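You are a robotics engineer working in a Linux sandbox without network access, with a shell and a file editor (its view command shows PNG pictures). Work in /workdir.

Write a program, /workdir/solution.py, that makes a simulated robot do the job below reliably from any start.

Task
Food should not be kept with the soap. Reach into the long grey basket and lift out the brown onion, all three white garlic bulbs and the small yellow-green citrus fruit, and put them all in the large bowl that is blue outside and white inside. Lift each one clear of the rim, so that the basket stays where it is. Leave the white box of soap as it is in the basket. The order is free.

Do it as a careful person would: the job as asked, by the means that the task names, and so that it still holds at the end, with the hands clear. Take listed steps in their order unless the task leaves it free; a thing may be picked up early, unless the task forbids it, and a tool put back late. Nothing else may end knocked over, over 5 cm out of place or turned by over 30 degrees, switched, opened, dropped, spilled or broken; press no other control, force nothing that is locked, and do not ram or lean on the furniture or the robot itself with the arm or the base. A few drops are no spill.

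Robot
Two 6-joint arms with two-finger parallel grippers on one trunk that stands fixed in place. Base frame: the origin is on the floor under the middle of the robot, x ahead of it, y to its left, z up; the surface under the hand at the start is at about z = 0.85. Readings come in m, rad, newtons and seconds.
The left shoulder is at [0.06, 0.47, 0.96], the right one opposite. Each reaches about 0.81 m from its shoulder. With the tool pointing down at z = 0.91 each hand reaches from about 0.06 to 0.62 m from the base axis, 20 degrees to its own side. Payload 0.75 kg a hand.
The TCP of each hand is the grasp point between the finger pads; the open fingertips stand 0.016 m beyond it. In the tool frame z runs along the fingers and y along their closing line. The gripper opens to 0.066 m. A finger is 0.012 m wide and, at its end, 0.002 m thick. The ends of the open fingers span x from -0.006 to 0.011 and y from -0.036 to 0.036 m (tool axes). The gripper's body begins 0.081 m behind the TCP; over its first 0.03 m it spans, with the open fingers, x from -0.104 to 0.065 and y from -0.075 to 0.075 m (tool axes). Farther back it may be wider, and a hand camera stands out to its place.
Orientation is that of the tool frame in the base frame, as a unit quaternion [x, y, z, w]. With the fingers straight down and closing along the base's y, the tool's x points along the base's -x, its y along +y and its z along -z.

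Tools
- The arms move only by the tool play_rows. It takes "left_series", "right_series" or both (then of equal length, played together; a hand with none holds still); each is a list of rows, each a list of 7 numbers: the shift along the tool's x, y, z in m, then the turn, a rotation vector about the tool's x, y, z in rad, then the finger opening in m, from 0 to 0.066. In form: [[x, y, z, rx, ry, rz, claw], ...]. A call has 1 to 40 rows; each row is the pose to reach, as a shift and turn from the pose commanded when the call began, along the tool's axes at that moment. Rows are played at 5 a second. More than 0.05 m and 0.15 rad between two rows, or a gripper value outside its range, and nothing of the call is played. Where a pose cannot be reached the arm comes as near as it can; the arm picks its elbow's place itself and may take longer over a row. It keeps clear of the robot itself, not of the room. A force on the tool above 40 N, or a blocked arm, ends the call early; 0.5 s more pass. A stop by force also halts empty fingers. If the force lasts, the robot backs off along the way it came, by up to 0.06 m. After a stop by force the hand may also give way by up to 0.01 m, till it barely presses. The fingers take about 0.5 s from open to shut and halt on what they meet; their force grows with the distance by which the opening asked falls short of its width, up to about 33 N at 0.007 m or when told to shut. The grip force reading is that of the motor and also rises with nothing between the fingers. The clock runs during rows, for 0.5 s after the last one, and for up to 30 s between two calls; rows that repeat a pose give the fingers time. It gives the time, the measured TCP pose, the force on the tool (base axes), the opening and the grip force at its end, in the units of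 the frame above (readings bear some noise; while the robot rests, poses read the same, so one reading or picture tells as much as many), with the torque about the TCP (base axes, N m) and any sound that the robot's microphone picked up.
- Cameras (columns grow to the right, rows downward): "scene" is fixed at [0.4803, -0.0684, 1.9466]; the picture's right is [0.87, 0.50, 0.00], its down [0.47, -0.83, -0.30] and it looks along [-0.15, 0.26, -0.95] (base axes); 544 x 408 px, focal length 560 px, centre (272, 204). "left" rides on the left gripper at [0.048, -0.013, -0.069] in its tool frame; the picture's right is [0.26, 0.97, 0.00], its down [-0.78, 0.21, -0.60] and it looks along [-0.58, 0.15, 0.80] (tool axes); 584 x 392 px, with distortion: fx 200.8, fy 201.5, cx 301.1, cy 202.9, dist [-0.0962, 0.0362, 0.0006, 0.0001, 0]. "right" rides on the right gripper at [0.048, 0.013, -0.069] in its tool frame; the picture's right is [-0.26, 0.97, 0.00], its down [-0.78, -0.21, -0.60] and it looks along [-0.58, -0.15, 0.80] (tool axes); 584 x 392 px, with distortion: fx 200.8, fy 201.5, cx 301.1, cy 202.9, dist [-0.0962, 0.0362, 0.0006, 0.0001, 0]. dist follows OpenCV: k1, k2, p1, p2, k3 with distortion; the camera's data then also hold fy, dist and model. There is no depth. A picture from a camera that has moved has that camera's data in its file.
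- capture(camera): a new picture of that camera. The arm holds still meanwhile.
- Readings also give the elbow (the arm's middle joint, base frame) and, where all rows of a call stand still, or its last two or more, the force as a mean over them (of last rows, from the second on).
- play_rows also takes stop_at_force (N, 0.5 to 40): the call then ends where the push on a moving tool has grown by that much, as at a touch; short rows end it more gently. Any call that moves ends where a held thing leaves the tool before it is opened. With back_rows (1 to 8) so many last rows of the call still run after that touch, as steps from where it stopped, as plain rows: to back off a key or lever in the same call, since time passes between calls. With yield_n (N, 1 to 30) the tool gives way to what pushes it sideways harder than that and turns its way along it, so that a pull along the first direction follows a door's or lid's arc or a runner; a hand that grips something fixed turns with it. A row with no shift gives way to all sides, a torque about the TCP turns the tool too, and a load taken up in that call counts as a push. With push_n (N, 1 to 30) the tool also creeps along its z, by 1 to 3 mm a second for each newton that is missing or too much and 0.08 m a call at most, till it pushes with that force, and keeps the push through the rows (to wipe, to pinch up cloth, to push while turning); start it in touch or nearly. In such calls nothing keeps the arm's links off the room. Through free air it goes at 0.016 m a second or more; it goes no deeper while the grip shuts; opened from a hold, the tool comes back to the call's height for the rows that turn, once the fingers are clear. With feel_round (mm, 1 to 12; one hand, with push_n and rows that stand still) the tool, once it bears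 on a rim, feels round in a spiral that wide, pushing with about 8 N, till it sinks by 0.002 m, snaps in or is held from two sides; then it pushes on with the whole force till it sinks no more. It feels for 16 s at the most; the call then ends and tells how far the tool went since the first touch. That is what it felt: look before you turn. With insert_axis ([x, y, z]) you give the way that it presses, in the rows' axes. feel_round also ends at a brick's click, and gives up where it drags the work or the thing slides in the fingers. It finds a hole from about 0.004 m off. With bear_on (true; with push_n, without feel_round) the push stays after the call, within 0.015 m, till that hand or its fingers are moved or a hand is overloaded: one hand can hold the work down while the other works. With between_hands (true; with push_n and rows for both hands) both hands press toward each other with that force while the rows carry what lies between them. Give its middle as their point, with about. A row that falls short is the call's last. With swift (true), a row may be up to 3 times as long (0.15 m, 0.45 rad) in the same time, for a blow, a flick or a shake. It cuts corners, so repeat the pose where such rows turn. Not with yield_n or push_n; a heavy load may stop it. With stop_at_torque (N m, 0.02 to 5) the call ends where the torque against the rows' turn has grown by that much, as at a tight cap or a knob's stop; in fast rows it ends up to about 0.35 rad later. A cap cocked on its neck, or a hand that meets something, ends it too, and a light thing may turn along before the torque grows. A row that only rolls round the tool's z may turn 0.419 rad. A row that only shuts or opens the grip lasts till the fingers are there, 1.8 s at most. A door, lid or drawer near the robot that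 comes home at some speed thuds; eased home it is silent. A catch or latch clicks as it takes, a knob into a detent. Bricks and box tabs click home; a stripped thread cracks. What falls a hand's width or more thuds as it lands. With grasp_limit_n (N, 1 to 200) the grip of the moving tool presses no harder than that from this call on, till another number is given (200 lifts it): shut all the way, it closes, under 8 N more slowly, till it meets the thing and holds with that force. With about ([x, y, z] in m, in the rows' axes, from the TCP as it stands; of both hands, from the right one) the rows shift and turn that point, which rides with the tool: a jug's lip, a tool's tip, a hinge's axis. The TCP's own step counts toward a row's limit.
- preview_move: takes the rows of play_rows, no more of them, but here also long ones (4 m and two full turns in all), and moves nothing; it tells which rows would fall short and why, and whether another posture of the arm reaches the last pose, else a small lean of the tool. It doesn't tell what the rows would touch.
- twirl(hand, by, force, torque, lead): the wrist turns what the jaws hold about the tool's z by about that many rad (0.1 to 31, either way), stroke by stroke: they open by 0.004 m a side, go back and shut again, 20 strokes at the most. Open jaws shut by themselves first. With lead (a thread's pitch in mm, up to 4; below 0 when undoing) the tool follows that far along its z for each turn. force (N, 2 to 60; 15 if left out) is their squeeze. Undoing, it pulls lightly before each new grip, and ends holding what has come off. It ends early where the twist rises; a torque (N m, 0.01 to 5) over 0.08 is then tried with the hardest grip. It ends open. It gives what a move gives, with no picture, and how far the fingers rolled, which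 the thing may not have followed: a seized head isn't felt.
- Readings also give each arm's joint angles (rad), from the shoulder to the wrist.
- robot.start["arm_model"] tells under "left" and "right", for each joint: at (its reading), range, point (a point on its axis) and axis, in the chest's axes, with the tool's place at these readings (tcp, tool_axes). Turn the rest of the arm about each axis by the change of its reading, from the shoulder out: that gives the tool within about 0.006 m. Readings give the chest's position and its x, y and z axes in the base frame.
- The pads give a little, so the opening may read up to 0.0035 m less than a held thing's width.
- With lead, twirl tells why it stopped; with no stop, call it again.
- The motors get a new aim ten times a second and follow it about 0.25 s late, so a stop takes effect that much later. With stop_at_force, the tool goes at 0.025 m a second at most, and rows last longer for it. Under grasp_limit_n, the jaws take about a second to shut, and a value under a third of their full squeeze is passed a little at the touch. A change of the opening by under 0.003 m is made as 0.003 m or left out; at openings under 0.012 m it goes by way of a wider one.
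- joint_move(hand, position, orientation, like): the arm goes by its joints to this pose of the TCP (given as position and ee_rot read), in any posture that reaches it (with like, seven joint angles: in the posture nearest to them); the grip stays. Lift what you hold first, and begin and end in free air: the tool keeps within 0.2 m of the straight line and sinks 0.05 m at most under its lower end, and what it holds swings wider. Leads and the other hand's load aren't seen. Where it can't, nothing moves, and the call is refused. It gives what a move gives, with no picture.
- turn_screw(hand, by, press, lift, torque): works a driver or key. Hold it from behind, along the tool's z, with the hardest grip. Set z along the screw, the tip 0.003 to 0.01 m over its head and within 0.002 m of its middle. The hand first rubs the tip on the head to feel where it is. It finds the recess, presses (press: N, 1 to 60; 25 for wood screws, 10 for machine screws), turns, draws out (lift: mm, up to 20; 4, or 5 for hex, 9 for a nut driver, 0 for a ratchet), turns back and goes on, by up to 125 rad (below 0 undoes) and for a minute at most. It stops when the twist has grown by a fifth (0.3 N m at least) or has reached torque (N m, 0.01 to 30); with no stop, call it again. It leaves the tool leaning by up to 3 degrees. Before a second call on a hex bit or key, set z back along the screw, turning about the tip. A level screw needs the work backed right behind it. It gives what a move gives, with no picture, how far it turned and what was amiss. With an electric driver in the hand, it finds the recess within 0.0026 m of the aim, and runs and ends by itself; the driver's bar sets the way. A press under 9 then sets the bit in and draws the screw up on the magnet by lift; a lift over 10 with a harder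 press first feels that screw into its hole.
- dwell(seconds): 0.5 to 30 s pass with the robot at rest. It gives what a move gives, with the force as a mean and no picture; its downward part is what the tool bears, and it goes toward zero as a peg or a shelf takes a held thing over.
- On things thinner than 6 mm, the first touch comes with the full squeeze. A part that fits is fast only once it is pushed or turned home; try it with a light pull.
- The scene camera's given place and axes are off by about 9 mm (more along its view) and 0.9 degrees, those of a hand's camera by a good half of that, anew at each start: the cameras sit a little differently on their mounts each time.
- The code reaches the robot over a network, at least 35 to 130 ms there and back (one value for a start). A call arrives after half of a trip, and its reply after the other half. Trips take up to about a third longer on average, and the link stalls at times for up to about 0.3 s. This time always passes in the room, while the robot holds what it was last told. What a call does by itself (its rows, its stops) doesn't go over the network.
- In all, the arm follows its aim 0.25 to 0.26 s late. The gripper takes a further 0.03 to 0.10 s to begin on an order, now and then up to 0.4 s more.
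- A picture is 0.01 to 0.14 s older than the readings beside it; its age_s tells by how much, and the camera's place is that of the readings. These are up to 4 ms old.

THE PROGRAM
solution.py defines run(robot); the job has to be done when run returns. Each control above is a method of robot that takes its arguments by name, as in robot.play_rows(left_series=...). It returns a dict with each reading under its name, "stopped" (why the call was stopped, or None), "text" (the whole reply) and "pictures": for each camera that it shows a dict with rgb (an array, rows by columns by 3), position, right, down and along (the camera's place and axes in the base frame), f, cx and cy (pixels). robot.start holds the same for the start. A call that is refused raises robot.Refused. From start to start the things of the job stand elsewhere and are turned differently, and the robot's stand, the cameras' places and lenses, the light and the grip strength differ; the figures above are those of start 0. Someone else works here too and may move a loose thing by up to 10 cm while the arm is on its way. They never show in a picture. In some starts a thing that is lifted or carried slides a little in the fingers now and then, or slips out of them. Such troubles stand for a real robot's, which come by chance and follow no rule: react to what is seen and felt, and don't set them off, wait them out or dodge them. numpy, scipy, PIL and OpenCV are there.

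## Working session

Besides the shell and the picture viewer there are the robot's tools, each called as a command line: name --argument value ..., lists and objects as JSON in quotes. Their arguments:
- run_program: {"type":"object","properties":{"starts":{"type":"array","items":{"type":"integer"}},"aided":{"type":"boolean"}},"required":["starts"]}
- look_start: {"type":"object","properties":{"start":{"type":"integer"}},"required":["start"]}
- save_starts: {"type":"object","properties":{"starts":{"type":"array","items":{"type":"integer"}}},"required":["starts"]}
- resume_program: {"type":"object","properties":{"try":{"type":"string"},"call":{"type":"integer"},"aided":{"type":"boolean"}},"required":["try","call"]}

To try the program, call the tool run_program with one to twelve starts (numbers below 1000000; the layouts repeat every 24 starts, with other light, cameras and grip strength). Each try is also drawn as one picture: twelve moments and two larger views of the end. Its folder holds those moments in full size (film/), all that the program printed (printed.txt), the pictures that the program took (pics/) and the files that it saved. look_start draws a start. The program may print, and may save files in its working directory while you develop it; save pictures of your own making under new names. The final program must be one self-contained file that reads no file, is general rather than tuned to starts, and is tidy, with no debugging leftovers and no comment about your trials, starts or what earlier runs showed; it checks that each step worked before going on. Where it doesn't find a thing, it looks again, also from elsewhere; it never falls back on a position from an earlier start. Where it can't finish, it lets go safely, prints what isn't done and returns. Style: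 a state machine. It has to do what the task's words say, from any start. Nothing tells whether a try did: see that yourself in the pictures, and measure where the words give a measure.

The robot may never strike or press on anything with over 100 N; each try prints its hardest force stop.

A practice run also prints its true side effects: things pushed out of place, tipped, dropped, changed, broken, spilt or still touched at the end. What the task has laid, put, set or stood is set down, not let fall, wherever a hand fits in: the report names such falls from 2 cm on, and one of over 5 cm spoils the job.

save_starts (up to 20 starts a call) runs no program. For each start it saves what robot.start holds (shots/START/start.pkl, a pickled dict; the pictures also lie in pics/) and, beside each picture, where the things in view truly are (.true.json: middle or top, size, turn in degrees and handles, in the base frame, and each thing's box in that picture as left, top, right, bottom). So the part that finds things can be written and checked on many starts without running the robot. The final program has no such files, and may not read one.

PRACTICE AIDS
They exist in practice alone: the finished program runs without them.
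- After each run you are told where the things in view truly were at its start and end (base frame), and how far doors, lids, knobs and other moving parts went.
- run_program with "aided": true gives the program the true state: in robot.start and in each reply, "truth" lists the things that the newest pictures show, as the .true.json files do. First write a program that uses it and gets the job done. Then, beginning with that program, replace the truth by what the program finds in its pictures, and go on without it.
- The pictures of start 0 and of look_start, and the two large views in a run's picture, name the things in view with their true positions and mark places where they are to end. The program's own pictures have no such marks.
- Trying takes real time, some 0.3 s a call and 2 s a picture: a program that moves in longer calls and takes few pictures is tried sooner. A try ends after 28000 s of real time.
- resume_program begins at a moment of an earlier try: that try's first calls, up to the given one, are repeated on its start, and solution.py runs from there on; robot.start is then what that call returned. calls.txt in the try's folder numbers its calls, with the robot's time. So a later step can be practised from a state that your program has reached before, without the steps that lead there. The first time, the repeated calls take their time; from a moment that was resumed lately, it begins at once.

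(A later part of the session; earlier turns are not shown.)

run_program --starts '[240,241,242,243,244,245,246,247,248,249,250,251]'

```text
start 240: the program ran to its end; ended at 183 s after 152 calls; force stops 0; side effects: none; picture: runs/027_start240/film.png
truly, at the start (base frame, m): onion middle [0.336, 0.083, 0.88], turned -93.0 degrees; serving bowl top [0.617, 0.211, 0.858], turned 79.0 degrees; garlic bulb middle [0.309, 0.31, 0.869], turned 1.0 degrees; garlic bulb middle [0.301, 0.239, 0.87], turned -92.0 degrees; garlic bulb middle [0.36, 0.268, 0.871], turned -40.0 degrees; calamansi middle [0.352, 0.15, 0.867], turned -90.0 degrees; grey basket middle [0.33, 0.18, 0.885], turned -90.0 degrees; laundry soap box middle [0.295, 0.14, 0.884], turned -90.0 degrees
truly, at the end (base frame, m): onion middle [0.602, 0.17, 0.886], turned 162.0 degrees; serving bowl top [0.617, 0.211, 0.858], turned 79.0 degrees; garlic bulb middle [0.603, 0.246, 0.873], turned 18.0 degrees; garlic bulb middle [0.628, 0.215, 0.874], turned -104.0 degrees; garlic bulb middle [0.652, 0.185, 0.876], turned -69.0 degrees; calamansi middle [0.582, 0.215, 0.871], turned -99.0 degrees; grey basket middle [0.33, 0.18, 0.885], turned -90.0 degrees; laundry soap box middle [0.295, 0.14, 0.884], turned -90.0 degrees
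truly, parts that move: food waste caddy lid turns from 0 (shut) to 108 (open) degrees: -0 at the start, -0 to -0 on the way, -0 at the end; food waste caddy handle turns from -94 (shut) to 94 (open) degrees: -94 at the start, -94 to -94 on the way, -94 at the end
Done: the onion, the three garlic bulbs and the citrus fruit are in the bowl.

start 241: the program ran to its end; ended at 181 s after 152 calls; force stops 0; side effects: none; picture: runs/027_start241/film.png
truly, at the start (base frame, m): onion middle [0.336, 0.07, 0.88], turned -93.0 degrees; serving bowl top [0.601, 0.107, 0.858], turned -26.0 degrees; garlic bulb middle [0.309, 0.297, 0.869], turned 1.0 degrees; garlic bulb middle [0.301, 0.226, 0.87], turned -92.0 degrees; garlic bulb middle [0.36, 0.255, 0.871], turned -40.0 degrees; calamansi middle [0.352, 0.137, 0.867], turned -90.0 degrees; grey basket middle [0.33, 0.167, 0.885], turned -90.0 degrees; laundry soap box middle [0.295, 0.127, 0.884], turned -90.0 degrees; serving bowl middle [0.601, 0.107, 0.9], turned -26.0 degrees; food waste caddy lid middle [0.789, 0.49, 1.045], turned to -0.0 degrees (shut 0.0, open 108.0)
truly, at the end (base frame, m): onion middle [0.621, 0.143, 0.888], turned -160.0 degrees; serving bowl top [0.601, 0.107, 0.858], turned -26.0 degrees; garlic bulb middle [0.642, 0.104, 0.873], turned 121.0 degrees; garlic bulb middle [0.61, 0.084, 0.874], turned -138.0 degrees; garlic bulb middle [0.562, 0.1, 0.875], turned -44.0 degrees; calamansi middle [0.588, 0.121, 0.871], turned -106.0 degrees; grey basket middle [0.33, 0.17, 0.885], turned -90.0 degrees; laundry soap box middle [0.296, 0.13, 0.884], turned -90.0 degrees
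truly, parts that move: food waste caddy lid turns from 0 (shut) to 108 (open) degrees: -0 at the start, -0 to -0 on the way, -0 at the end
Done: the onion, the three garlic bulbs and the citrus fruit are in the bowl.

start 242: the program ran to its end; ended at 177 s after 152 calls; force stops 0; side effects: none; picture: runs/027_start242/film.png
truly, at the start (base frame, m): onion middle [0.39, 0.053, 0.88], turned -93.0 degrees; serving bowl top [0.618, 0.086, 0.858], turned -12.0 degrees; garlic bulb middle [0.363, 0.28, 0.869], turned 1.0 degrees; garlic bulb middle [0.355, 0.209, 0.87], turned -92.0 degrees; garlic bulb middle [0.414, 0.238, 0.871], turned -40.0 degrees; calamansi middle [0.406, 0.12, 0.867], turned -90.0 degrees; grey basket middle [0.384, 0.15, 0.885], turned -90.0 degrees; laundry soap box middle [0.349, 0.11, 0.884], turned -90.0 degrees; serving bowl middle [0.618, 0.086, 0.9], turned -12.0 degrees
truly, at the end (base frame, m): onion middle [0.585, 0.065, 0.885], turned -76.0 degrees; serving bowl top [0.618, 0.086, 0.858], turned -12.0 degrees; garlic bulb middle [0.668, 0.093, 0.879], turned -83.0 degrees; garlic bulb middle [0.631, 0.104, 0.874], turned -111.0 degrees; garlic bulb middle [0.621, 0.046, 0.875], turned -155.0 degrees; calamansi middle [0.645, 0.069, 0.871], turned -107.0 degrees; grey basket middle [0.384, 0.149, 0.885], turned -90.0 degrees; laundry soap box middle [0.348, 0.109, 0.884], turned -91.0 degrees
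Done: the onion, the three garlic bulbs and the citrus fruit are in the bowl.

start 243: the program ran to its end; ended at 180 s after 152 calls; force stops 0; side effects: none; picture: runs/027_start243/film.png
truly, at the start (base frame, m): onion middle [0.356, 0.003, 0.88], turned -93.0 degrees; serving bowl top [0.589, 0.067, 0.858], turned 97.0 degrees; garlic bulb middle [0.329, 0.23, 0.869], turned 1.0 degrees; garlic bulb middle [0.321, 0.159, 0.87], turned -92.0 degrees; garlic bulb middle [0.38, 0.188, 0.871], turned -40.0 degrees; calamansi middle [0.372, 0.07, 0.867], turned -90.0 degrees; grey basket middle [0.35, 0.1, 0.885], turned -90.0 degrees; laundry soap box middle [0.315, 0.06, 0.884], turned -90.0 degrees; serving bowl middle [0.589, 0.067, 0.9], turned 97.0 degrees
truly, at the end (base frame, m): onion middle [0.578, 0.028, 0.885], turned 6.0 degrees; serving bowl top [0.589, 0.067, 0.858], turned 97.0 degrees; garlic bulb middle [0.62, 0.088, 0.873], turned -82.0 degrees; garlic bulb middle [0.627, 0.045, 0.875], turned -116.0 degrees; garlic bulb middle [0.573, 0.092, 0.875], turned -59.0 degrees; calamansi middle [0.594, 0.066, 0.871], turned -109.0 degrees; grey basket middle [0.35, 0.1, 0.885], turned -90.0 degrees; laundry soap box middle [0.314, 0.061, 0.884], turned -91.0 degrees
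truly, parts that move: right pan cupboard door turns from 0 (shut) to 90 (open) degrees: 0 at the start, 0 to 0 on the way, 0 at the end; left pan cupboard door turns from 0 (shut) to 90 (open) degrees: 0 at the start, 0 to 0 on the way, 0 at the end
Done: the onion, the three garlic bulbs and the citrus fruit are in the bowl.

start 244: the program ran to its end; ended at 182 s after 156 calls; force stops 0; side effects: none; picture: runs/027_start244/film.png
truly, at the start (base frame, m): onion middle [0.336, -0.098, 0.88], turned -93.0 degrees; serving bowl top [0.635, 0.062, 0.858], turned -142.0 degrees; garlic bulb middle [0.309, 0.129, 0.869], turned 1.0 degrees; garlic bulb middle [0.301, 0.058, 0.87], turned -92.0 degrees; garlic bulb middle [0.36, 0.087, 0.871], turned -40.0 degrees; calamansi middle [0.352, -0.031, 0.867], turned -90.0 degrees; grey basket middle [0.33, -0.001, 0.885], turned -90.0 degrees; laundry soap box middle [0.295, -0.041, 0.884], turned -90.0 degrees
truly, at the end (base frame, m): onion middle [0.62, 0.06, 0.886], turned 55.0 degrees; serving bowl top [0.635, 0.062, 0.858], turned -142.0 degrees; garlic bulb middle [0.685, 0.071, 0.877], turned 86.0 degrees; garlic bulb middle [0.636, 0.019, 0.874], turned -91.0 degrees; garlic bulb middle [0.653, 0.087, 0.878], turned -81.0 degrees; calamansi middle [0.66, 0.049, 0.871], turned -114.0 degrees; grey basket middle [0.33, -0.001, 0.885], turned -90.0 degrees
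Done: the onion, the three garlic bulbs and the citrus fruit are in the bowl.

start 245: the program ran to its end; ended at 183 s after 154 calls; force stops 2, the hardest at 40 N; side effects: none; picture: runs/027_start245/film.png
truly, at the start (base frame, m): onion middle [0.336, 0.046, 0.88], turned -93.0 degrees; serving bowl top [0.683, 0.121, 0.858], turned -87.0 degrees; garlic bulb middle [0.309, 0.273, 0.869], turned 1.0 degrees; garlic bulb middle [0.301, 0.202, 0.87], turned -92.0 degrees; garlic bulb middle [0.36, 0.231, 0.871], turned -40.0 degrees; calamansi middle [0.352, 0.113, 0.867], turned -90.0 degrees; grey basket middle [0.33, 0.143, 0.885], turned -90.0 degrees; laundry soap box middle [0.295, 0.103, 0.884], turned -90.0 degrees
truly, at the end (base frame, m): onion middle [0.692, 0.162, 0.888], turned -111.0 degrees; serving bowl top [0.683, 0.121, 0.858], turned -87.0 degrees; garlic bulb middle [0.669, 0.116, 0.874], turned 55.0 degrees; garlic bulb middle [0.693, 0.076, 0.876], turned -114.0 degrees; garlic bulb middle [0.723, 0.131, 0.876], turned -44.0 degrees; calamansi middle [0.724, 0.097, 0.871], turned -70.0 degrees; grey basket middle [0.33, 0.143, 0.885], turned -90.0 degrees; laundry soap box middle [0.294, 0.104, 0.884], turned -91.0 degrees
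truly, parts that move: food waste caddy lid turns from 0 (shut) to 108 (open) degrees: -0 at the start, -0 to -0 on the way, -0 at the end; food waste caddy handle turns from -94 (shut) to 94 (open) degrees: -94 at the start, -94 to -94 on the way, -94 at the end
Done: the onion, the three garlic bulbs and the citrus fruit are in the bowl.

start 246: the program ran to its end; ended at 179 s after 154 calls; force stops 0; side effects: none; picture: runs/027_start246/film.png
truly, at the start (base frame, m): onion middle [0.4, 0.053, 0.88], turned -93.0 degrees; serving bowl top [0.655, 0.036, 0.858], turned -117.0 degrees; garlic bulb middle [0.373, 0.28, 0.869], turned 1.0 degrees; garlic bulb middle [0.365, 0.209, 0.87], turned -92.0 degrees; garlic bulb middle [0.424, 0.238, 0.871], turned -40.0 degrees; calamansi middle [0.416, 0.12, 0.867], turned -90.0 degrees; grey basket middle [0.394, 0.15, 0.885], turned -90.0 degrees; laundry soap box middle [0.359, 0.11, 0.884], turned -90.0 degrees
truly, at the end (base frame, m): onion middle [0.631, 0.067, 0.88], turned -133.0 degrees; serving bowl top [0.655, 0.036, 0.858], turned -117.0 degrees; garlic bulb middle [0.612, 0.025, 0.874], turned 100.0 degrees; garlic bulb middle [0.684, 0.002, 0.875], turned -133.0 degrees; garlic bulb middle [0.7, 0.046, 0.878], turned -34.0 degrees; calamansi middle [0.656, 0.023, 0.871], turned -142.0 degrees; grey basket middle [0.394, 0.15, 0.885], turned -90.0 degrees; laundry soap box middle [0.359, 0.111, 0.884], turned -91.0 degrees
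Done: the onion, the three garlic bulbs and the citrus fruit are in the bowl.

start 247: the program ran to its end; ended at 190 s after 155 calls; force stops 2, the hardest at 40 N; side effects: none; picture: runs/027_start247/film.png
truly, at the start (base frame, m): onion middle [0.386, -0.083, 0.88], turned -93.0 degrees; serving bowl top [0.682, 0.095, 0.858], turned 78.0 degrees; garlic bulb middle [0.359, 0.144, 0.869], turned 1.0 degrees; garlic bulb middle [0.351, 0.073, 0.87], turned -92.0 degrees; garlic bulb middle [0.41, 0.102, 0.871], turned -40.0 degrees; calamansi middle [0.402, -0.016, 0.867], turned -90.0 degrees; grey basket middle [0.38, 0.014, 0.885], turned -90.0 degrees; laundry soap box middle [0.345, -0.026, 0.884], turned -90.0 degrees
truly, at the end (base frame, m): onion middle [0.675, 0.101, 0.885], turned 86.0 degrees; serving bowl top [0.682, 0.095, 0.858], turned 78.0 degrees; garlic bulb middle [0.716, 0.124, 0.877], turned -104.0 degrees; garlic bulb middle [0.726, 0.088, 0.875], turned -105.0 degrees; garlic bulb middle [0.674, 0.056, 0.878], turned -72.0 degrees; calamansi middle [0.707, 0.057, 0.871], turned -68.0 degrees; grey basket middle [0.38, 0.014, 0.885], turned -90.0 degrees
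truly, parts that move: food waste caddy lid turns from 0 (shut) to 108 (open) degrees: -0 at the start, -0 to -0 on the way, -0 at the end; right pan cupboard door turns from 0 (shut) to 90 (open) degrees: 0 at the start, 0 to 0 on the way, 0 at the end
Done: the onion, the three garlic bulbs and the citrus fruit are in the bowl.

start 248: the program ran to its end; ended at 197 s after 152 calls; force stops 0; side effects: none; picture: runs/027_start248/film.png
truly, at the start (base frame, m): onion middle [0.336, -0.046, 0.88], turned -93.0 degrees; serving bowl top [0.611, 0.15, 0.858], turned 28.0 degrees; garlic bulb middle [0.309, 0.181, 0.869], turned 1.0 degrees; garlic bulb middle [0.301, 0.11, 0.87], turned -92.0 degrees; garlic bulb middle [0.36, 0.139, 0.871], turned -40.0 degrees; calamansi middle [0.352, 0.021, 0.867], turned -90.0 degrees; grey basket middle [0.33, 0.051, 0.885], turned -90.0 degrees; laundry soap box middle [0.295, 0.011, 0.884], turned -90.0 degrees; serving bowl middle [0.611, 0.15, 0.9], turned 28.0 degrees
truly, at the end (base frame, m): onion middle [0.616, 0.193, 0.885], turned 37.0 degrees; serving bowl top [0.611, 0.15, 0.858], turned 28.0 degrees; garlic bulb middle [0.646, 0.157, 0.873], turned -63.0 degrees; garlic bulb middle [0.626, 0.125, 0.874], turned -120.0 degrees; garlic bulb middle [0.575, 0.133, 0.875], turned -43.0 degrees; calamansi middle [0.598, 0.156, 0.871], turned -104.0 degrees; grey basket middle [0.33, 0.054, 0.885], turned -90.0 degrees
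truly, parts that move: food waste caddy lid turns from 0 (shut) to 108 (open) degrees: -0 at the start, -0 to -0 on the way, -0 at the end; food waste caddy handle turns from -94 (shut) to 94 (open) degrees: -94 at the start, -94 to -94 on the way, -94 at the end
Done: the onion, the three garlic bulbs and the citrus fruit are in the bowl.

start 249: the program ran to its end; ended at 180 s after 159 calls; force stops 0; side effects: none; picture: runs/027_start249/film.png
truly, at the start (base frame, m): onion middle [0.336, -0.016, 0.88], turned -93.0 degrees; serving bowl top [0.618, 0.011, 0.858], turned 15.0 degrees; garlic bulb middle [0.309, 0.211, 0.869], turned 1.0 degrees; garlic bulb middle [0.301, 0.14, 0.87], turned -92.0 degrees; garlic bulb middle [0.36, 0.169, 0.871], turned -40.0 degrees; calamansi middle [0.352, 0.051, 0.867], turned -90.0 degrees; grey basket middle [0.33, 0.081, 0.885], turned -90.0 degrees; laundry soap box middle [0.295, 0.041, 0.884], turned -90.0 degrees; serving bowl middle [0.618, 0.011, 0.9], turned 15.0 degrees
truly, at the end (base frame, m): onion middle [0.657, 0.03, 0.891], turned -105.0 degrees; serving bowl top [0.618, 0.011, 0.858], turned 15.0 degrees; garlic bulb middle [0.63, 0.05, 0.875], turned 68.0 degrees; garlic bulb middle [0.624, 0.002, 0.875], turned -121.0 degrees; garlic bulb middle [0.636, -0.035, 0.878], turned -110.0 degrees; calamansi middle [0.657, -0.008, 0.871], turned -130.0 degrees; grey basket middle [0.33, 0.078, 0.885], turned -90.0 degrees
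Done: the onion, the three garlic bulbs and the citrus fruit are in the bowl.

start 250: the program ran to its end; ended at 188 s after 152 calls; force stops 0; side effects: none; picture: runs/027_start250/film.png
truly, at the start (base frame, m): onion middle [0.386, -0.031, 0.88], turned -93.0 degrees; serving bowl top [0.708, 0.15, 0.858], turned 168.0 degrees; garlic bulb middle [0.359, 0.196, 0.869], turned 1.0 degrees; garlic bulb middle [0.351, 0.125, 0.87], turned -92.0 degrees; garlic bulb middle [0.41, 0.154, 0.871], turned -40.0 degrees; calamansi middle [0.402, 0.036, 0.867], turned -90.0 degrees; grey basket middle [0.38, 0.066, 0.885], turned -90.0 degrees; laundry soap box middle [0.345, 0.026, 0.884], turned -90.0 degrees
truly, at the end (base frame, m): onion middle [0.699, 0.179, 0.888], turned -105.0 degrees; serving bowl top [0.708, 0.15, 0.858], turned 168.0 degrees; garlic bulb middle [0.748, 0.185, 0.878], turned 75.0 degrees; garlic bulb middle [0.719, 0.142, 0.875], turned -109.0 degrees; garlic bulb middle [0.755, 0.145, 0.878], turned -25.0 degrees; calamansi middle [0.735, 0.114, 0.871], turned -47.0 degrees; grey basket middle [0.38, 0.066, 0.885], turned -90.0 degrees
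truly, parts that move: food waste caddy lid turns from 0 (shut) to 108 (open) degrees: -0 at the start, -0 to -0 on the way, -0 at the end; food waste caddy handle turns from -94 (shut) to 94 (open) degrees: -94 at the start, -94 to -94 on the way, -94 at the end; right pan cupboard door turns from 0 (shut) to 90 (open) degrees: 0 at the start, 0 to 0 on the way, 0 at the end; left pan cupboard door turns from 0 (shut) to 90 (open) degrees: 0 at the start, 0 to 0 on the way, 0 at the end
Done: the onion, the three garlic bulbs and the citrus fruit are in the bowl.

start 251: the program ran to its end; ended at 186 s after 153 calls; force stops 1, the hardest at 40 N; side effects: garlic bulb was let fall 2 cm into its place; picture: runs/027_start251/film.png
truly, at the start (base frame, m): onion middle [0.476, 0.003, 0.88], turned -93.0 degrees; serving bowl top [0.713, 0.117, 0.858], turned -97.0 degrees; garlic bulb middle [0.449, 0.23, 0.869], turned 1.0 degrees; garlic bulb middle [0.441, 0.159, 0.87], turned -92.0 degrees; garlic bulb middle [0.5, 0.188, 0.871], turned -40.0 degrees; calamansi middle [0.492, 0.07, 0.867], turned -90.0 degrees; grey basket middle [0.47, 0.1, 0.885], turned -90.0 degrees; laundry soap box middle [0.435, 0.06, 0.884], turned -90.0 degrees
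truly, at the end (base frame, m): onion middle [0.738, 0.148, 0.887], turned -119.0 degrees; serving bowl top [0.713, 0.117, 0.858], turned -97.0 degrees; garlic bulb middle [0.702, 0.159, 0.873], turned 164.0 degrees; garlic bulb middle [0.755, 0.106, 0.874], turned -98.0 degrees; garlic bulb middle [0.724, 0.08, 0.878], turned -44.0 degrees; calamansi middle [0.708, 0.119, 0.871], turned -29.0 degrees; grey basket middle [0.47, 0.1, 0.885], turned -90.0 degrees
truly, parts that move: food waste caddy lid turns from 0 (shut) to 108 (open) degrees: -0 at the start, -0 to -0 on the way, -0 at the end; food waste caddy handle turns from -94 (shut) to 94 (open) degrees: -94 at the start, -94 to -94 on the way, -94 at the end; right pan cupboard door turns from 0 (shut) to 90 (open) degrees: 0 at the start, 0 to 0 on the way, 0 at the end; left pan cupboard door turns from 0 (shut) to 90 (open) degrees: 0 at the start, 0 to 0 on the way, 0 at the end
Done: the onion, the three garlic bulbs and the citrus fruit are in the bowl.
```

View /workdir/runs/027_start251/film.png

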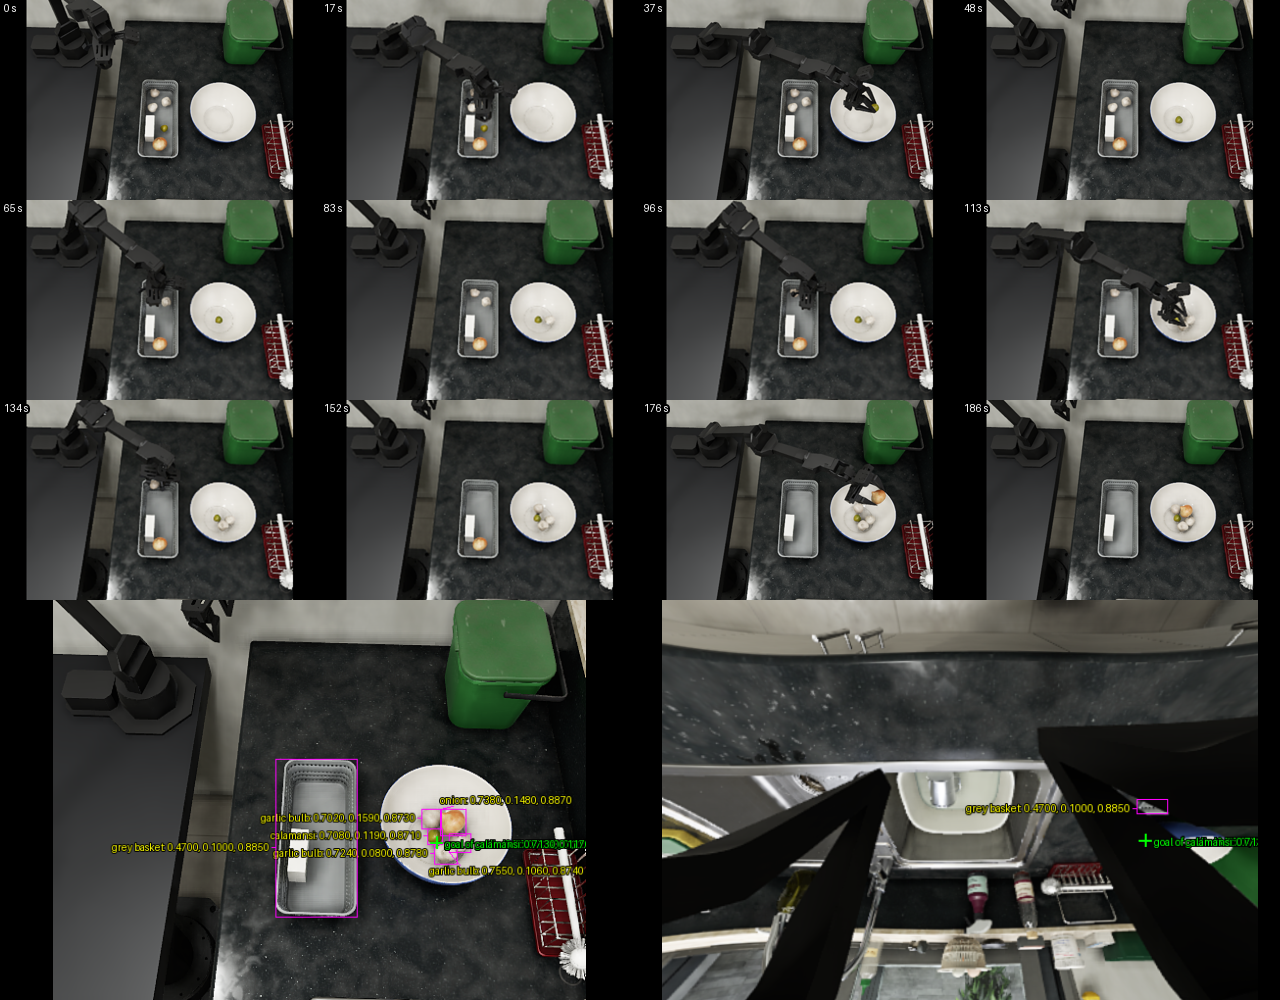

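```bash
cd /workdir; python3 dev/brief.py 027 | cut -c1-170
```

```text
027_start240 
  Lc cal.97 a.00/13 a.62/11 m-1,1,0 m-0,2,0 m-2,0,1 w28 a.00/5 c9 f1 t5 at-1,1,-2,28 
  Lg a.71/3 m-0,2,0 m0,2,-1 m-0,1,-0 w40 a.97/2 c9 f1 t13 at0,1,-2,38 
  Lg a.68/4 m-1,2,-0 m-2,0,0 m0,2,2 w40 a.99/4 c10 f1 t25 at-0,-1,2,40 
  Lg a.87/5 m1,0,-2 m1,-0,0 m-1,1,1 w41 a.00/6 c9 f2 t7 at2,1,1,41 
  Lo a.84/4 m-3,2,-3 m-1,3,2 w56 a.99/4 c9 f2 t15 at-1,2,-4,56 FINISH
027_start241 
  Lc cal.96 a.96/10 a.84/2 m-1,0,0 m-0,-0,-0 m2,1,1 w28 a.98/2 c10 f1 t19 at-0,1,-2,28 
  Lg a.84/2 m1,1,0 m1,-0,-0 m2,-0,0 w40 a.92/3 c9 f1 t26 at0,2,-2,40 
  Lg a.74/6 m1,-0,-1 m0,1,1 m-1,-1,3 w41 a.99/6 c9 f1 t10 at-1,-0,-4,41 
  Lg a.88/7 m-0,-0,-2 m2,-0,0 m-0,-0,1 w41 a.92/8 c9 f1 t23 at-0,1,-0,41 
  Lo a.88/2 m0,2,1 m-1,-2,-0 w55 a.00/2 c9 f7 t16 at-2,-1,-4,55 FINISH
027_start242 
  Lc cal.94 a.98/7 a.79/8 m2,-0,1 m-1,-0,1 m-2,1,-1 w27 a.99/7 c9 f1 t38 at-1,1,2,27 
  Lg a.83/8 m-1,0,1 m-0,-0,-1 m0,0,-1 w39 a.92/7 c9 f1 t29 at-1,1,-2,39 
  Lg a.84/6 m0,0,1 m1,0,-0 m-1,-1,2 w40 a.93/7 c8 f5 t34 at2,0,4,40 
  Lg a.92/5 m-0,1,-0 m2,-1,-0 m-0,1,2 w40 a.00/5 c9 f7 t50 at1,-1,5,40 
  Lo a.86/4 m-2,1,1 m-1,-2,0 w54 a.90/4 c4 f3 t24 at-2,-1,-4,54 FINISH
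027_start243 
  Lc cal.90 a.96/9 a.80/7 m-0,-0,2 m2,-1,0 m-1,0,-1 w27 a.93/6 c9 f1 t28 at1,-0,-1,27 
  Lg a.83/3 m0,-1,-3 m-0,1,-1 m0,2,0 w39 a.93/3 c9 f1 t39 at0,-0,3,39 
  Lg a.88/3 m-0,1,0 m0,0,1 m-0,-0,1 w40 a.92/2 c7 f1 t16 at1,-1,1,40 
  Lg a.82/3 m1,0,-0 m0,-1,1 m-0,-1,2 w40 a.95/4 c8 f2 t28 at-0,1,-0,40 
  Lo a.86/3 m-1,1,3 m2,1,3 w56 a.93/4 c9 f7 t36 at0,0,-1,56 FINISH
027_start244 
  Lc cal.99 a.97/19 a.75/1 m-1,-2,2 m-1,0,1 m1,-1,-0 w27 a.85/2 c9 f1 t42 at0,0,1,27 
  Lg a.73/1 m-0,1,0 m1,0,1 m2,1,1 w40 a.81/2 c8 f1 t39 at-2,0,1,40 
  Lg a.78/4 m2,0,1 m0,0,1 m1,0,1 w40 a.80/3 c3 f1 t38 at0,-0,5,40 
  Lg a.86/4 m2,-0,-11 m1,1,-0 m-2,-0,2 w41 a.79/4 c10 f13 t51 at-1,2,-6,41 
  Lo a.81/4 m4,3,-3 m0,0,0 m2,-0,2 w55 REFUSED a.98/5 c3 f15 t37 at-0,1,2,55 FINISH
027_start245 
  Lc cal.96 a.91/3 a.73/5 m3,-0,-2 m-1,2,1 m0,0,1 w28 a.90/4 c7 f2 t48 at-0,-0,1,27 INSIST 
  Lg a.84/5 m0,-1,0 m-0,1,-1 m2,-1,3 w41 a.94/5 c7 f2 t47 at-1,2,-4,41 
  Lg a.82/3 m1,2,3 m-0,0,-2 m1,1,4 w40 a.89/2 c4 f1 t45 at0,-0,0,40 INSIST 
  Lg a.93/2 m1,1,-0 m1,-0,-0 m-0,1,2 w41 a.91/3 c4 f8 t41 at1,1,-5,40 
  Lo a.83/3 m-0,-1,-1 m-1,-0,2 w56 a.00/2 c3 f17 t44 at-2,1,0,56 FINISH
027_start246 
  Lc cal.97 a.85/3 a.87/6 m-1,1,-0 m-1,-0,2 m-0,1,2 w27 a.90/5 c3 f13 t54 at-0,1,-11,27 
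  Lg a.83/5 m-1,2,-0 m2,1,-0 m1,1,1 w39 a.92/5 c4 f17 t57 at1,-0,6,39 at-0,0,-2,39 
  Lg a.86/4 m0,1,1 m0,1,-0 m0,-2,3 w41 a.90/4 c3 f18 t56 at-1,-0,2,41 
  Lg a.85/3 m2,-1,-5 m1,0,-3 m0,0,-1 w41 a.94/3 c3 f23 t50 at-0,0,-0,41 
  Lo a.99/4 m0,-1,-7 m-1,-0,-1 w55 a.97/4 c4 f22 t51 at-0,-1,-0,55 FINISH
027_start247 
  Lc cal.91 a.97/4 a.79/1 m0,0,2 m1,-0,0 m0,-1,2 w27 a.89/2 c4 f2 t52 at0,1,3,27 
  Lg a.87/2 m1,0,1 m1,-0,-2 m2,-0,2 w40 a.93/2 c5 f4 t50 at-3,1,-5,39 INSIST INSIST 
  Lg a.70/1 m3,1,2 m2,-0,-0 m-1,-1,2 w40 a.91/2 c3 f5 t44 at-0,1,2,40 
  Lg a.94/5 m0,3,-13 m0,0,0 m0,-0,2 w40 a.91/5 c4 f8 t47 at-1,3,-8,40 
  Lo a.89/3 m2,0,-0 m0,-2,4 w56 REFUSED a.93/4 c3 f14 t40 at-1,-1,1,56 FINISH
027_start248 
  Lc cal.94 a.96/16 a.68/8 m1,1,2 m1,1,1 m-0,1,-1 w27 a.99/8 c9 f1 t15 at0,-0,1,25 
  Lg a.83/8 m1,-1,0 m1,1,1 m1,1,-1 w40 a.00/7 c9 f1 t25 at-1,1,1,39 
  Lg a.83/6 m1,2,1 m0,1,1 m0,1,2 w40 a.96/6 c8 f3 t9 at-2,1,-8,40 
  Lg a.91/6 m-0,1,0 m-0,0,-0 m1,1,2 w40 a.97/6 c9 f1 t23 at1,1,-1,40 
  Lo a.90/5 m2,-2,1 m0,0,2 w56 REFUSED a.98/6 c9 f5 t15 at-2,3,-7,54 FINISH
027_start249 
  Lc cal.95 a.97/7 a.80/6 m-0,-1,-3 m-0,-1,1 m-0,-1,1 w27 a.88/7 c7 f1 t50 at2,1,1,27 
  Lg a.82/9 m0,-0,-0 m0,-1,1 m3,-2,1 w39 a.84/9 c6 f2 t46 at-0,0,-0,39 
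  Lg a.85/9 m-2,2,1 m0,-1,1 m1,-1,1 w40 a.98/10 c3 f13 t59 at1,1,7,40 at2,-0,5,40 
  Lg a.87/7 m0,-1,-10 m1,1,-0 m-2,-0,2 w41 a.87/7 c4 f14 t48 at-2,1,-5,41 
  Lo a.93/7 m2,-4,-14 m-1,-1,-2 m1,-1,2 w55 a.93/6 c3 f14 t61 at-0,-1,3,55 at1,-2,4,55 FINISH
027_start250 
  Lc cal.99 a.94/6 a.77/4 m-1,3,0 m-3,0,-5 m-1,1,4 w27 a.97/3 c8 f2 t49 at-1,-0,2,27 
  Lg a.84/2 m-0,-0,-0 m0,-0,-1 m1,-0,1 w40 a.92/4 c5 f1 t44 at0,2,0,39 
  Lg a.71/1 m1,1,0 m0,0,-1 m-1,0,2 w41 a.91/1 c5 f10 t58 at-2,-0,-2,41 
  Lg a.72/6 m1,-0,-4 m-0,0,0 m-1,0,2 w41 a.92/8 c3 f13 t45 at-1,0,0,41 
  Lo a.94/4 m0,-0,1 m-1,-1,-0 w54 a.00/7 c3 f19 t38 at-0,-0,0,54 FINISH
027_start251 
  Lc cal.81 a.97/15 a.87/1 m-1,0,-8 m-0,1,-0 m0,0,-1 w27 a.98/2 c3 f14 t54 at0,-0,-1,27 
  Lg a.85/3 m1,2,6 m-1,0,0 m2,1,1 w39 a.96/4 c3 f11 t55 at-1,-0,-2,39 
  Lg a.68/1 m0,0,-11 m-1,0,-9 m-1,-0,-1 w40 a.96/2 c4 f22 t55 at-2,-1,-3,40 INSIST 
  Lg a.83/5 m-0,2,-10 m0,0,0 m0,0,2 w40 a.99/4 c4 f17 t50 at-0,1,-1,40 
  Lo a.93/4 m4,1,13 m3,1,3 w56 a.95/4 c3 f18 t55 at-1,-0,-4,56 FINISH
```

run_program --starts '[252,253,254,255,256,257,258,259,260,261,262,263]'

```text
start 252: the program ran to its end; ended at 181 s after 159 calls; force stops 2, the hardest at 40 N; side effects: none; picture: runs/028_start252/film.png
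truly, at the start (base frame, m): onion middle [0.407, 0.053, 0.88], turned -93.0 degrees; serving bowl top [0.665, 0.038, 0.858], turned -101.0 degrees; garlic bulb middle [0.38, 0.28, 0.869], turned 1.0 degrees; garlic bulb middle [0.372, 0.209, 0.87], turned -92.0 degrees; garlic bulb middle [0.431, 0.238, 0.871], turned -40.0 degrees; calamansi middle [0.423, 0.12, 0.867], turned -90.0 degrees; grey basket middle [0.401, 0.15, 0.885], turned -90.0 degrees; laundry soap box middle [0.366, 0.11, 0.884], turned -90.0 degrees
truly, at the end (base frame, m): onion middle [0.671, 0.032, 0.903], turned -97.0 degrees; serving bowl top [0.665, 0.038, 0.858], turned -101.0 degrees; garlic bulb middle [0.663, -0.002, 0.874], turned 75.0 degrees; garlic bulb middle [0.7, 0.01, 0.875], turned -99.0 degrees; garlic bulb middle [0.7, 0.049, 0.877], turned -57.0 degrees; calamansi middle [0.644, 0.042, 0.871], turned -37.0 degrees; grey basket middle [0.401, 0.153, 0.885], turned -90.0 degrees; laundry soap box middle [0.366, 0.113, 0.884], turned -91.0 degrees
Done: the onion, the three garlic bulbs and the citrus fruit are in the bowl.

start 253: the program ran to its end; ended at 185 s after 157 calls; force stops 5, the hardest at 40 N; side effects: none; picture: runs/028_start253/film.png
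truly, at the start (base frame, m): onion middle [0.336, -0.033, 0.88], turned -93.0 degrees; serving bowl top [0.632, 0.094, 0.858], turned 139.0 degrees; garlic bulb middle [0.309, 0.194, 0.869], turned 1.0 degrees; garlic bulb middle [0.301, 0.123, 0.87], turned -92.0 degrees; garlic bulb middle [0.36, 0.152, 0.871], turned -40.0 degrees; calamansi middle [0.352, 0.034, 0.867], turned -90.0 degrees; grey basket middle [0.33, 0.064, 0.885], turned -90.0 degrees; laundry soap box middle [0.295, 0.024, 0.884], turned -90.0 degrees; serving bowl middle [0.632, 0.094, 0.9], turned 139.0 degrees
truly, at the end (base frame, m): onion middle [0.606, 0.111, 0.885], turned -99.0 degrees; serving bowl top [0.632, 0.094, 0.858], turned 139.0 degrees; garlic bulb middle [0.655, 0.134, 0.874], turned 78.0 degrees; garlic bulb middle [0.629, 0.073, 0.874], turned -91.0 degrees; garlic bulb middle [0.674, 0.071, 0.878], turned -71.0 degrees; calamansi middle [0.656, 0.1, 0.871], turned -110.0 degrees; grey basket middle [0.33, 0.063, 0.885], turned -90.0 degrees
truly, parts that move: right pan cupboard door turns from 0 (shut) to 90 (open) degrees: 0 at the start, 0 to 0 on the way, 0 at the end; food waste caddy lid turns from 0 (shut) to 108 (open) degrees: -0 at the start, -0 to -0 on the way, -0 at the end
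Done: the onion, the three garlic bulbs and the citrus fruit are in the bowl.

start 254: the program ran to its end; ended at 183 s after 155 calls; force stops 1, the hardest at 40 N; side effects: onion was let fall 2 cm into its place; garlic bulb was let fall 3 cm into its place; picture: runs/028_start254/film.png
truly, at the start (base frame, m): onion middle [0.436, 0.012, 0.88], turned -93.0 degrees; serving bowl top [0.679, 0.061, 0.858], turned 18.0 degrees; garlic bulb middle [0.409, 0.239, 0.869], turned 1.0 degrees; garlic bulb middle [0.401, 0.168, 0.87], turned -92.0 degrees; garlic bulb middle [0.46, 0.197, 0.871], turned -40.0 degrees; calamansi middle [0.452, 0.079, 0.867], turned -90.0 degrees; grey basket middle [0.43, 0.109, 0.885], turned -90.0 degrees; laundry soap box middle [0.395, 0.069, 0.884], turned -90.0 degrees
truly, at the end (base frame, m): onion middle [0.677, 0.046, 0.888], turned -103.0 degrees; serving bowl top [0.679, 0.061, 0.858], turned 18.0 degrees; garlic bulb middle [0.721, 0.073, 0.877], turned -126.0 degrees; garlic bulb middle [0.718, 0.039, 0.875], turned -114.0 degrees; garlic bulb middle [0.64, 0.035, 0.872], turned -125.0 degrees; calamansi middle [0.686, 0.093, 0.871], turned -33.0 degrees; grey basket middle [0.43, 0.109, 0.885], turned -90.0 degrees
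truly, parts that move: right pan cupboard door turns from 0 (shut) to 90 (open) degrees: 0 at the start, 0 to 0 on the way, 0 at the end; left pan cupboard door turns from 0 (shut) to 90 (open) degrees: 0 at the start, 0 to 0 on the way, 0 at the end
Done: the onion, the three garlic bulbs and the citrus fruit are in the bowl.

start 255: the program ran to its end; ended at 185 s after 157 calls; force stops 2, the hardest at 40 N; side effects: none; picture: runs/028_start255/film.png
truly, at the start (base frame, m): onion middle [0.484, 0.003, 0.88], turned -93.0 degrees; serving bowl top [0.719, 0.167, 0.858], turned -91.0 degrees; garlic bulb middle [0.457, 0.23, 0.869], turned 1.0 degrees; garlic bulb middle [0.449, 0.159, 0.87], turned -92.0 degrees; garlic bulb middle [0.508, 0.188, 0.871], turned -40.0 degrees; calamansi middle [0.5, 0.07, 0.867], turned -90.0 degrees; grey basket middle [0.478, 0.1, 0.885], turned -90.0 degrees; laundry soap box middle [0.443, 0.06, 0.884], turned -90.0 degrees
truly, at the end (base frame, m): onion middle [0.714, 0.189, 0.888], turned -78.0 degrees; serving bowl top [0.719, 0.167, 0.858], turned -91.0 degrees; garlic bulb middle [0.759, 0.192, 0.874], turned -116.0 degrees; garlic bulb middle [0.743, 0.156, 0.874], turned -115.0 degrees; garlic bulb middle [0.694, 0.13, 0.871], turned -95.0 degrees; calamansi middle [0.732, 0.121, 0.872], turned -25.0 degrees; grey basket middle [0.478, 0.103, 0.885], turned -90.0 degrees
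truly, parts that move: food waste caddy lid turns from 0 (shut) to 108 (open) degrees: -0 at the start, -0 to -0 on the way, -0 at the end; food waste caddy handle turns from -94 (shut) to 94 (open) degrees: -94 at the start, -94 to -94 on the way, -94 at the end; right pan cupboard door turns from 0 (shut) to 90 (open) degrees: 0 at the start, 0 to 0 on the way, 0 at the end; left pan cupboard door turns from 0 (shut) to 90 (open) degrees: 0 at the start, 0 to 0 on the way, 0 at the end
Done: the onion, the three garlic bulbs and the citrus fruit are in the bowl.

start 256: the program ran to its end; ended at 178 s after 152 calls; force stops 0; side effects: none; picture: runs/028_start256/film.png
truly, at the start (base frame, m): onion middle [0.336, 0.102, 0.88], turned -93.0 degrees; serving bowl top [0.601, 0.127, 0.858], turned 164.0 degrees; garlic bulb middle [0.309, 0.329, 0.869], turned 1.0 degrees; garlic bulb middle [0.301, 0.258, 0.87], turned -92.0 degrees; garlic bulb middle [0.36, 0.287, 0.871], turned -40.0 degrees; calamansi middle [0.352, 0.169, 0.867], turned -90.0 degrees; grey basket middle [0.33, 0.199, 0.885], turned -90.0 degrees; laundry soap box middle [0.295, 0.159, 0.884], turned -90.0 degrees
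truly, at the end (base frame, m): onion middle [0.578, 0.096, 0.885], turned -51.0 degrees; serving bowl top [0.601, 0.127, 0.858], turned 164.0 degrees; garlic bulb middle [0.625, 0.091, 0.873], turned -20.0 degrees; garlic bulb middle [0.625, 0.133, 0.874], turned -107.0 degrees; garlic bulb middle [0.592, 0.168, 0.876], turned -87.0 degrees; calamansi middle [0.585, 0.136, 0.871], turned -114.0 degrees; grey basket middle [0.33, 0.195, 0.885], turned -90.0 degrees; laundry soap box middle [0.294, 0.157, 0.884], turned -91.0 degrees
truly, parts that move: food waste caddy lid turns from 0 (shut) to 108 (open) degrees: -0 at the start, -0 to -0 on the way, -0 at the end
Done: the onion, the three garlic bulbs and the citrus fruit are in the bowl.

start 257: the program ran to its end; ended at 186 s after 152 calls; force stops 0; side effects: none; picture: runs/028_start257/film.png
truly, at the start (base frame, m): onion middle [0.336, -0.054, 0.88], turned -93.0 degrees; serving bowl top [0.618, 0.093, 0.858], turned -143.0 degrees; garlic bulb middle [0.309, 0.173, 0.869], turned 1.0 degrees; garlic bulb middle [0.301, 0.102, 0.87], turned -92.0 degrees; garlic bulb middle [0.36, 0.131, 0.871], turned -40.0 degrees; calamansi middle [0.352, 0.013, 0.867], turned -90.0 degrees; grey basket middle [0.33, 0.043, 0.885], turned -90.0 degrees; laundry soap box middle [0.295, 0.003, 0.884], turned -90.0 degrees; serving bowl middle [0.618, 0.093, 0.9], turned -143.0 degrees
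truly, at the end (base frame, m): onion middle [0.591, 0.116, 0.885], turned -112.0 degrees; serving bowl top [0.618, 0.096, 0.858], turned -143.0 degrees; garlic bulb middle [0.63, 0.135, 0.873], turned -133.0 degrees; garlic bulb middle [0.658, 0.078, 0.875], turned -129.0 degrees; garlic bulb middle [0.613, 0.077, 0.875], turned -51.0 degrees; calamansi middle [0.637, 0.104, 0.871], turned -97.0 degrees; grey basket middle [0.33, 0.043, 0.885], turned -90.0 degrees
truly, parts that move: food waste caddy lid turns from 0 (shut) to 108 (open) degrees: -0 at the start, -0 to -0 on the way, -0 at the end; right pan cupboard door turns from 0 (shut) to 90 (open) degrees: 0 at the start, 0 to 0 on the way, 0 at the end
Done: the onion, the three garlic bulbs and the citrus fruit are in the bowl.

start 258: the program ran to its end; ended at 202 s after 161 calls; force stops 0; side effects: none; picture: runs/028_start258/film.png
truly, at the start (base frame, m): onion middle [0.336, -0.116, 0.88], turned -93.0 degrees; serving bowl top [0.611, 0.001, 0.858], turned 159.0 degrees; garlic bulb middle [0.309, 0.111, 0.869], turned 1.0 degrees; garlic bulb middle [0.301, 0.04, 0.87], turned -92.0 degrees; garlic bulb middle [0.36, 0.069, 0.871], turned -40.0 degrees; calamansi middle [0.352, -0.05, 0.867], turned -90.0 degrees; grey basket middle [0.33, -0.019, 0.885], turned -90.0 degrees; laundry soap box middle [0.295, -0.059, 0.884], turned -90.0 degrees; serving bowl middle [0.611, 0.001, 0.9], turned 159.0 degrees
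truly, at the end (base frame, m): onion middle [0.609, 0.043, 0.885], turned 178.0 degrees; serving bowl top [0.611, 0.001, 0.858], turned 158.0 degrees; garlic bulb middle [0.638, -0.003, 0.874], turned 40.0 degrees; garlic bulb middle [0.614, -0.042, 0.875], turned -133.0 degrees; garlic bulb middle [0.6, -0.004, 0.877], turned -70.0 degrees; calamansi middle [0.646, 0.027, 0.871], turned -61.0 degrees; grey basket middle [0.33, -0.019, 0.885], turned -90.0 degrees; laundry soap box middle [0.295, -0.059, 0.884], turned -90.0 degrees
truly, parts that move: right pan cupboard door turns from 0 (shut) to 90 (open) degrees: 0 at the start, 0 to 0 on the way, 0 at the end
Done: the onion, the three garlic bulbs and the citrus fruit are in the bowl.

start 259: the program ran to its end; ended at 198 s after 157 calls; force stops 3, the hardest at 40 N; side effects: none; picture: runs/028_start259/film.png
truly, at the start (base frame, m): onion middle [0.336, -0.033, 0.88], turned -93.0 degrees; serving bowl top [0.658, 0.091, 0.858], turned -105.0 degrees; garlic bulb middle [0.309, 0.194, 0.869], turned 1.0 degrees; garlic bulb middle [0.301, 0.123, 0.87], turned -92.0 degrees; garlic bulb middle [0.36, 0.152, 0.871], turned -40.0 degrees; calamansi middle [0.352, 0.033, 0.867], turned -90.0 degrees; grey basket middle [0.33, 0.064, 0.885], turned -90.0 degrees; laundry soap box middle [0.295, 0.024, 0.884], turned -90.0 degrees
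truly, at the end (base frame, m): onion middle [0.688, 0.12, 0.886], turned 88.0 degrees; serving bowl top [0.658, 0.091, 0.858], turned -105.0 degrees; garlic bulb middle [0.644, 0.053, 0.873], turned -112.0 degrees; garlic bulb middle [0.656, 0.094, 0.874], turned -92.0 degrees; garlic bulb middle [0.702, 0.072, 0.877], turned -14.0 degrees; calamansi middle [0.676, 0.051, 0.871], turned -129.0 degrees; grey basket middle [0.33, 0.064, 0.885], turned -90.0 degrees
Done: the onion, the three garlic bulbs and the citrus fruit are in the bowl.

start 260: the program ran to its end; ended at 198 s after 164 calls; force stops 0; side effects: none; picture: runs/028_start260/film.png
truly, at the start (base frame, m): onion middle [0.336, -0.088, 0.88], turned -93.0 degrees; serving bowl top [0.583, 0.008, 0.858], turned -104.0 degrees; garlic bulb middle [0.309, 0.139, 0.869], turned 1.0 degrees; garlic bulb middle [0.301, 0.068, 0.87], turned -92.0 degrees; garlic bulb middle [0.36, 0.097, 0.871], turned -40.0 degrees; calamansi middle [0.352, -0.021, 0.867], turned -90.0 degrees; grey basket middle [0.33, 0.009, 0.885], turned -90.0 degrees; laundry soap box middle [0.295, -0.031, 0.884], turned -90.0 degrees; serving bowl middle [0.583, 0.008, 0.9], turned -104.0 degrees
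truly, at the end (base frame, m): onion middle [0.579, 0.043, 0.885], turned 176.0 degrees; serving bowl top [0.583, 0.008, 0.858], turned -104.0 degrees; garlic bulb middle [0.594, -0.043, 0.876], turned -149.0 degrees; garlic bulb middle [0.575, -0.011, 0.874], turned -103.0 degrees; garlic bulb middle [0.625, 0.018, 0.875], turned -80.0 degrees; calamansi middle [0.609, -0.009, 0.871], turned -112.0 degrees; grey basket middle [0.33, 0.009, 0.885], turned -90.0 degrees
Done: the onion, the three garlic bulbs and the citrus fruit are in the bowl.

start 261: the program ran to its end; ended at 186 s after 153 calls; force stops 0; side effects: none; picture: runs/028_start261/film.png
truly, at the start (base frame, m): onion middle [0.336, 0.009, 0.88], turned -93.0 degrees; serving bowl top [0.615, 0.085, 0.858], turned 154.0 degrees; garlic bulb middle [0.309, 0.236, 0.869], turned 1.0 degrees; garlic bulb middle [0.301, 0.165, 0.87], turned -92.0 degrees; garlic bulb middle [0.36, 0.194, 0.871], turned -40.0 degrees; calamansi middle [0.352, 0.076, 0.867], turned -90.0 degrees; grey basket middle [0.33, 0.106, 0.885], turned -90.0 degrees; laundry soap box middle [0.295, 0.066, 0.884], turned -90.0 degrees; serving bowl middle [0.615, 0.085, 0.9], turned 154.0 degrees
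truly, at the end (base frame, m): onion middle [0.573, 0.085, 0.885], turned 111.0 degrees; serving bowl top [0.615, 0.085, 0.858], turned 154.0 degrees; garlic bulb middle [0.642, 0.04, 0.877], turned -137.0 degrees; garlic bulb middle [0.618, 0.068, 0.875], turned -96.0 degrees; garlic bulb middle [0.629, 0.107, 0.875], turned -114.0 degrees; calamansi middle [0.65, 0.078, 0.871], turned -130.0 degrees; grey basket middle [0.33, 0.106, 0.885], turned -90.0 degrees; laundry soap box middle [0.295, 0.066, 0.884], turned -91.0 degrees
Done: the onion, the three garlic bulbs and the citrus fruit are in the bowl.

start 262: the program ran to its end; ended at 186 s after 163 calls; force stops 2, the hardest at 40 N; side effects: none; picture: runs/028_start262/film.png
truly, at the start (base frame, m): onion middle [0.336, -0.158, 0.88], turned -93.0 degrees; serving bowl top [0.623, 0.005, 0.858], turned 15.0 degrees; garlic bulb middle [0.309, 0.069, 0.869], turned 1.0 degrees; garlic bulb middle [0.301, -0.002, 0.87], turned -92.0 degrees; garlic bulb middle [0.36, 0.027, 0.871], turned -40.0 degrees; calamansi middle [0.352, -0.092, 0.867], turned -90.0 degrees; grey basket middle [0.33, -0.061, 0.885], turned -90.0 degrees; laundry soap box middle [0.295, -0.101, 0.884], turned -90.0 degrees; serving bowl middle [0.623, 0.005, 0.9], turned 15.0 degrees
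truly, at the end (base frame, m): onion middle [0.614, 0.031, 0.886], turned -62.0 degrees; serving bowl top [0.623, 0.005, 0.858], turned 15.0 degrees; garlic bulb middle [0.674, -0.006, 0.877], turned 75.0 degrees; garlic bulb middle [0.636, -0.038, 0.875], turned -133.0 degrees; garlic bulb middle [0.622, -0.006, 0.877], turned -84.0 degrees; calamansi middle [0.662, 0.025, 0.871], turned -75.0 degrees; grey basket middle [0.33, -0.061, 0.885], turned -90.0 degrees; laundry soap box middle [0.295, -0.101, 0.884], turned -90.0 degrees
truly, parts that move: right pan cupboard door turns from 0 (shut) to 90 (open) degrees: 0 at the start, 0 to 0 on the way, 0 at the end
Done: the onion, the three garlic bulbs and the citrus fruit are in the bowl.

start 263: the program ran to its end; ended at 179 s after 154 calls; force stops 0; side effects: none; picture: runs/028_start263/film.png
truly, at the start (base frame, m): onion middle [0.373, 0.003, 0.88], turned -93.0 degrees; serving bowl top [0.653, 0.064, 0.858], turned 90.0 degrees; garlic bulb middle [0.346, 0.23, 0.869], turned 1.0 degrees; garlic bulb middle [0.338, 0.159, 0.87], turned -92.0 degrees; garlic bulb middle [0.397, 0.188, 0.871], turned -40.0 degrees; calamansi middle [0.389, 0.07, 0.867], turned -90.0 degrees; grey basket middle [0.367, 0.1, 0.885], turned -90.0 degrees; laundry soap box middle [0.332, 0.06, 0.884], turned -90.0 degrees
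truly, at the end (base frame, m): onion middle [0.656, 0.103, 0.888], turned -121.0 degrees; serving bowl top [0.653, 0.064, 0.858], turned 90.0 degrees; garlic bulb middle [0.669, 0.023, 0.875], turned 7.0 degrees; garlic bulb middle [0.652, 0.057, 0.875], turned -105.0 degrees; garlic bulb middle [0.688, 0.076, 0.877], turned 68.0 degrees; calamansi middle [0.694, 0.043, 0.871], turned -81.0 degrees; grey basket middle [0.367, 0.1, 0.885], turned -90.0 degrees; laundry soap box middle [0.331, 0.061, 0.884], turned -92.0 degrees
truly, parts that move: food waste caddy lid turns from 0 (shut) to 108 (open) degrees: -0 at the start, -0 to -0 on the way, -0 at the end
Done: the onion, the three garlic bulbs and the citrus fruit are in the bowl.
```

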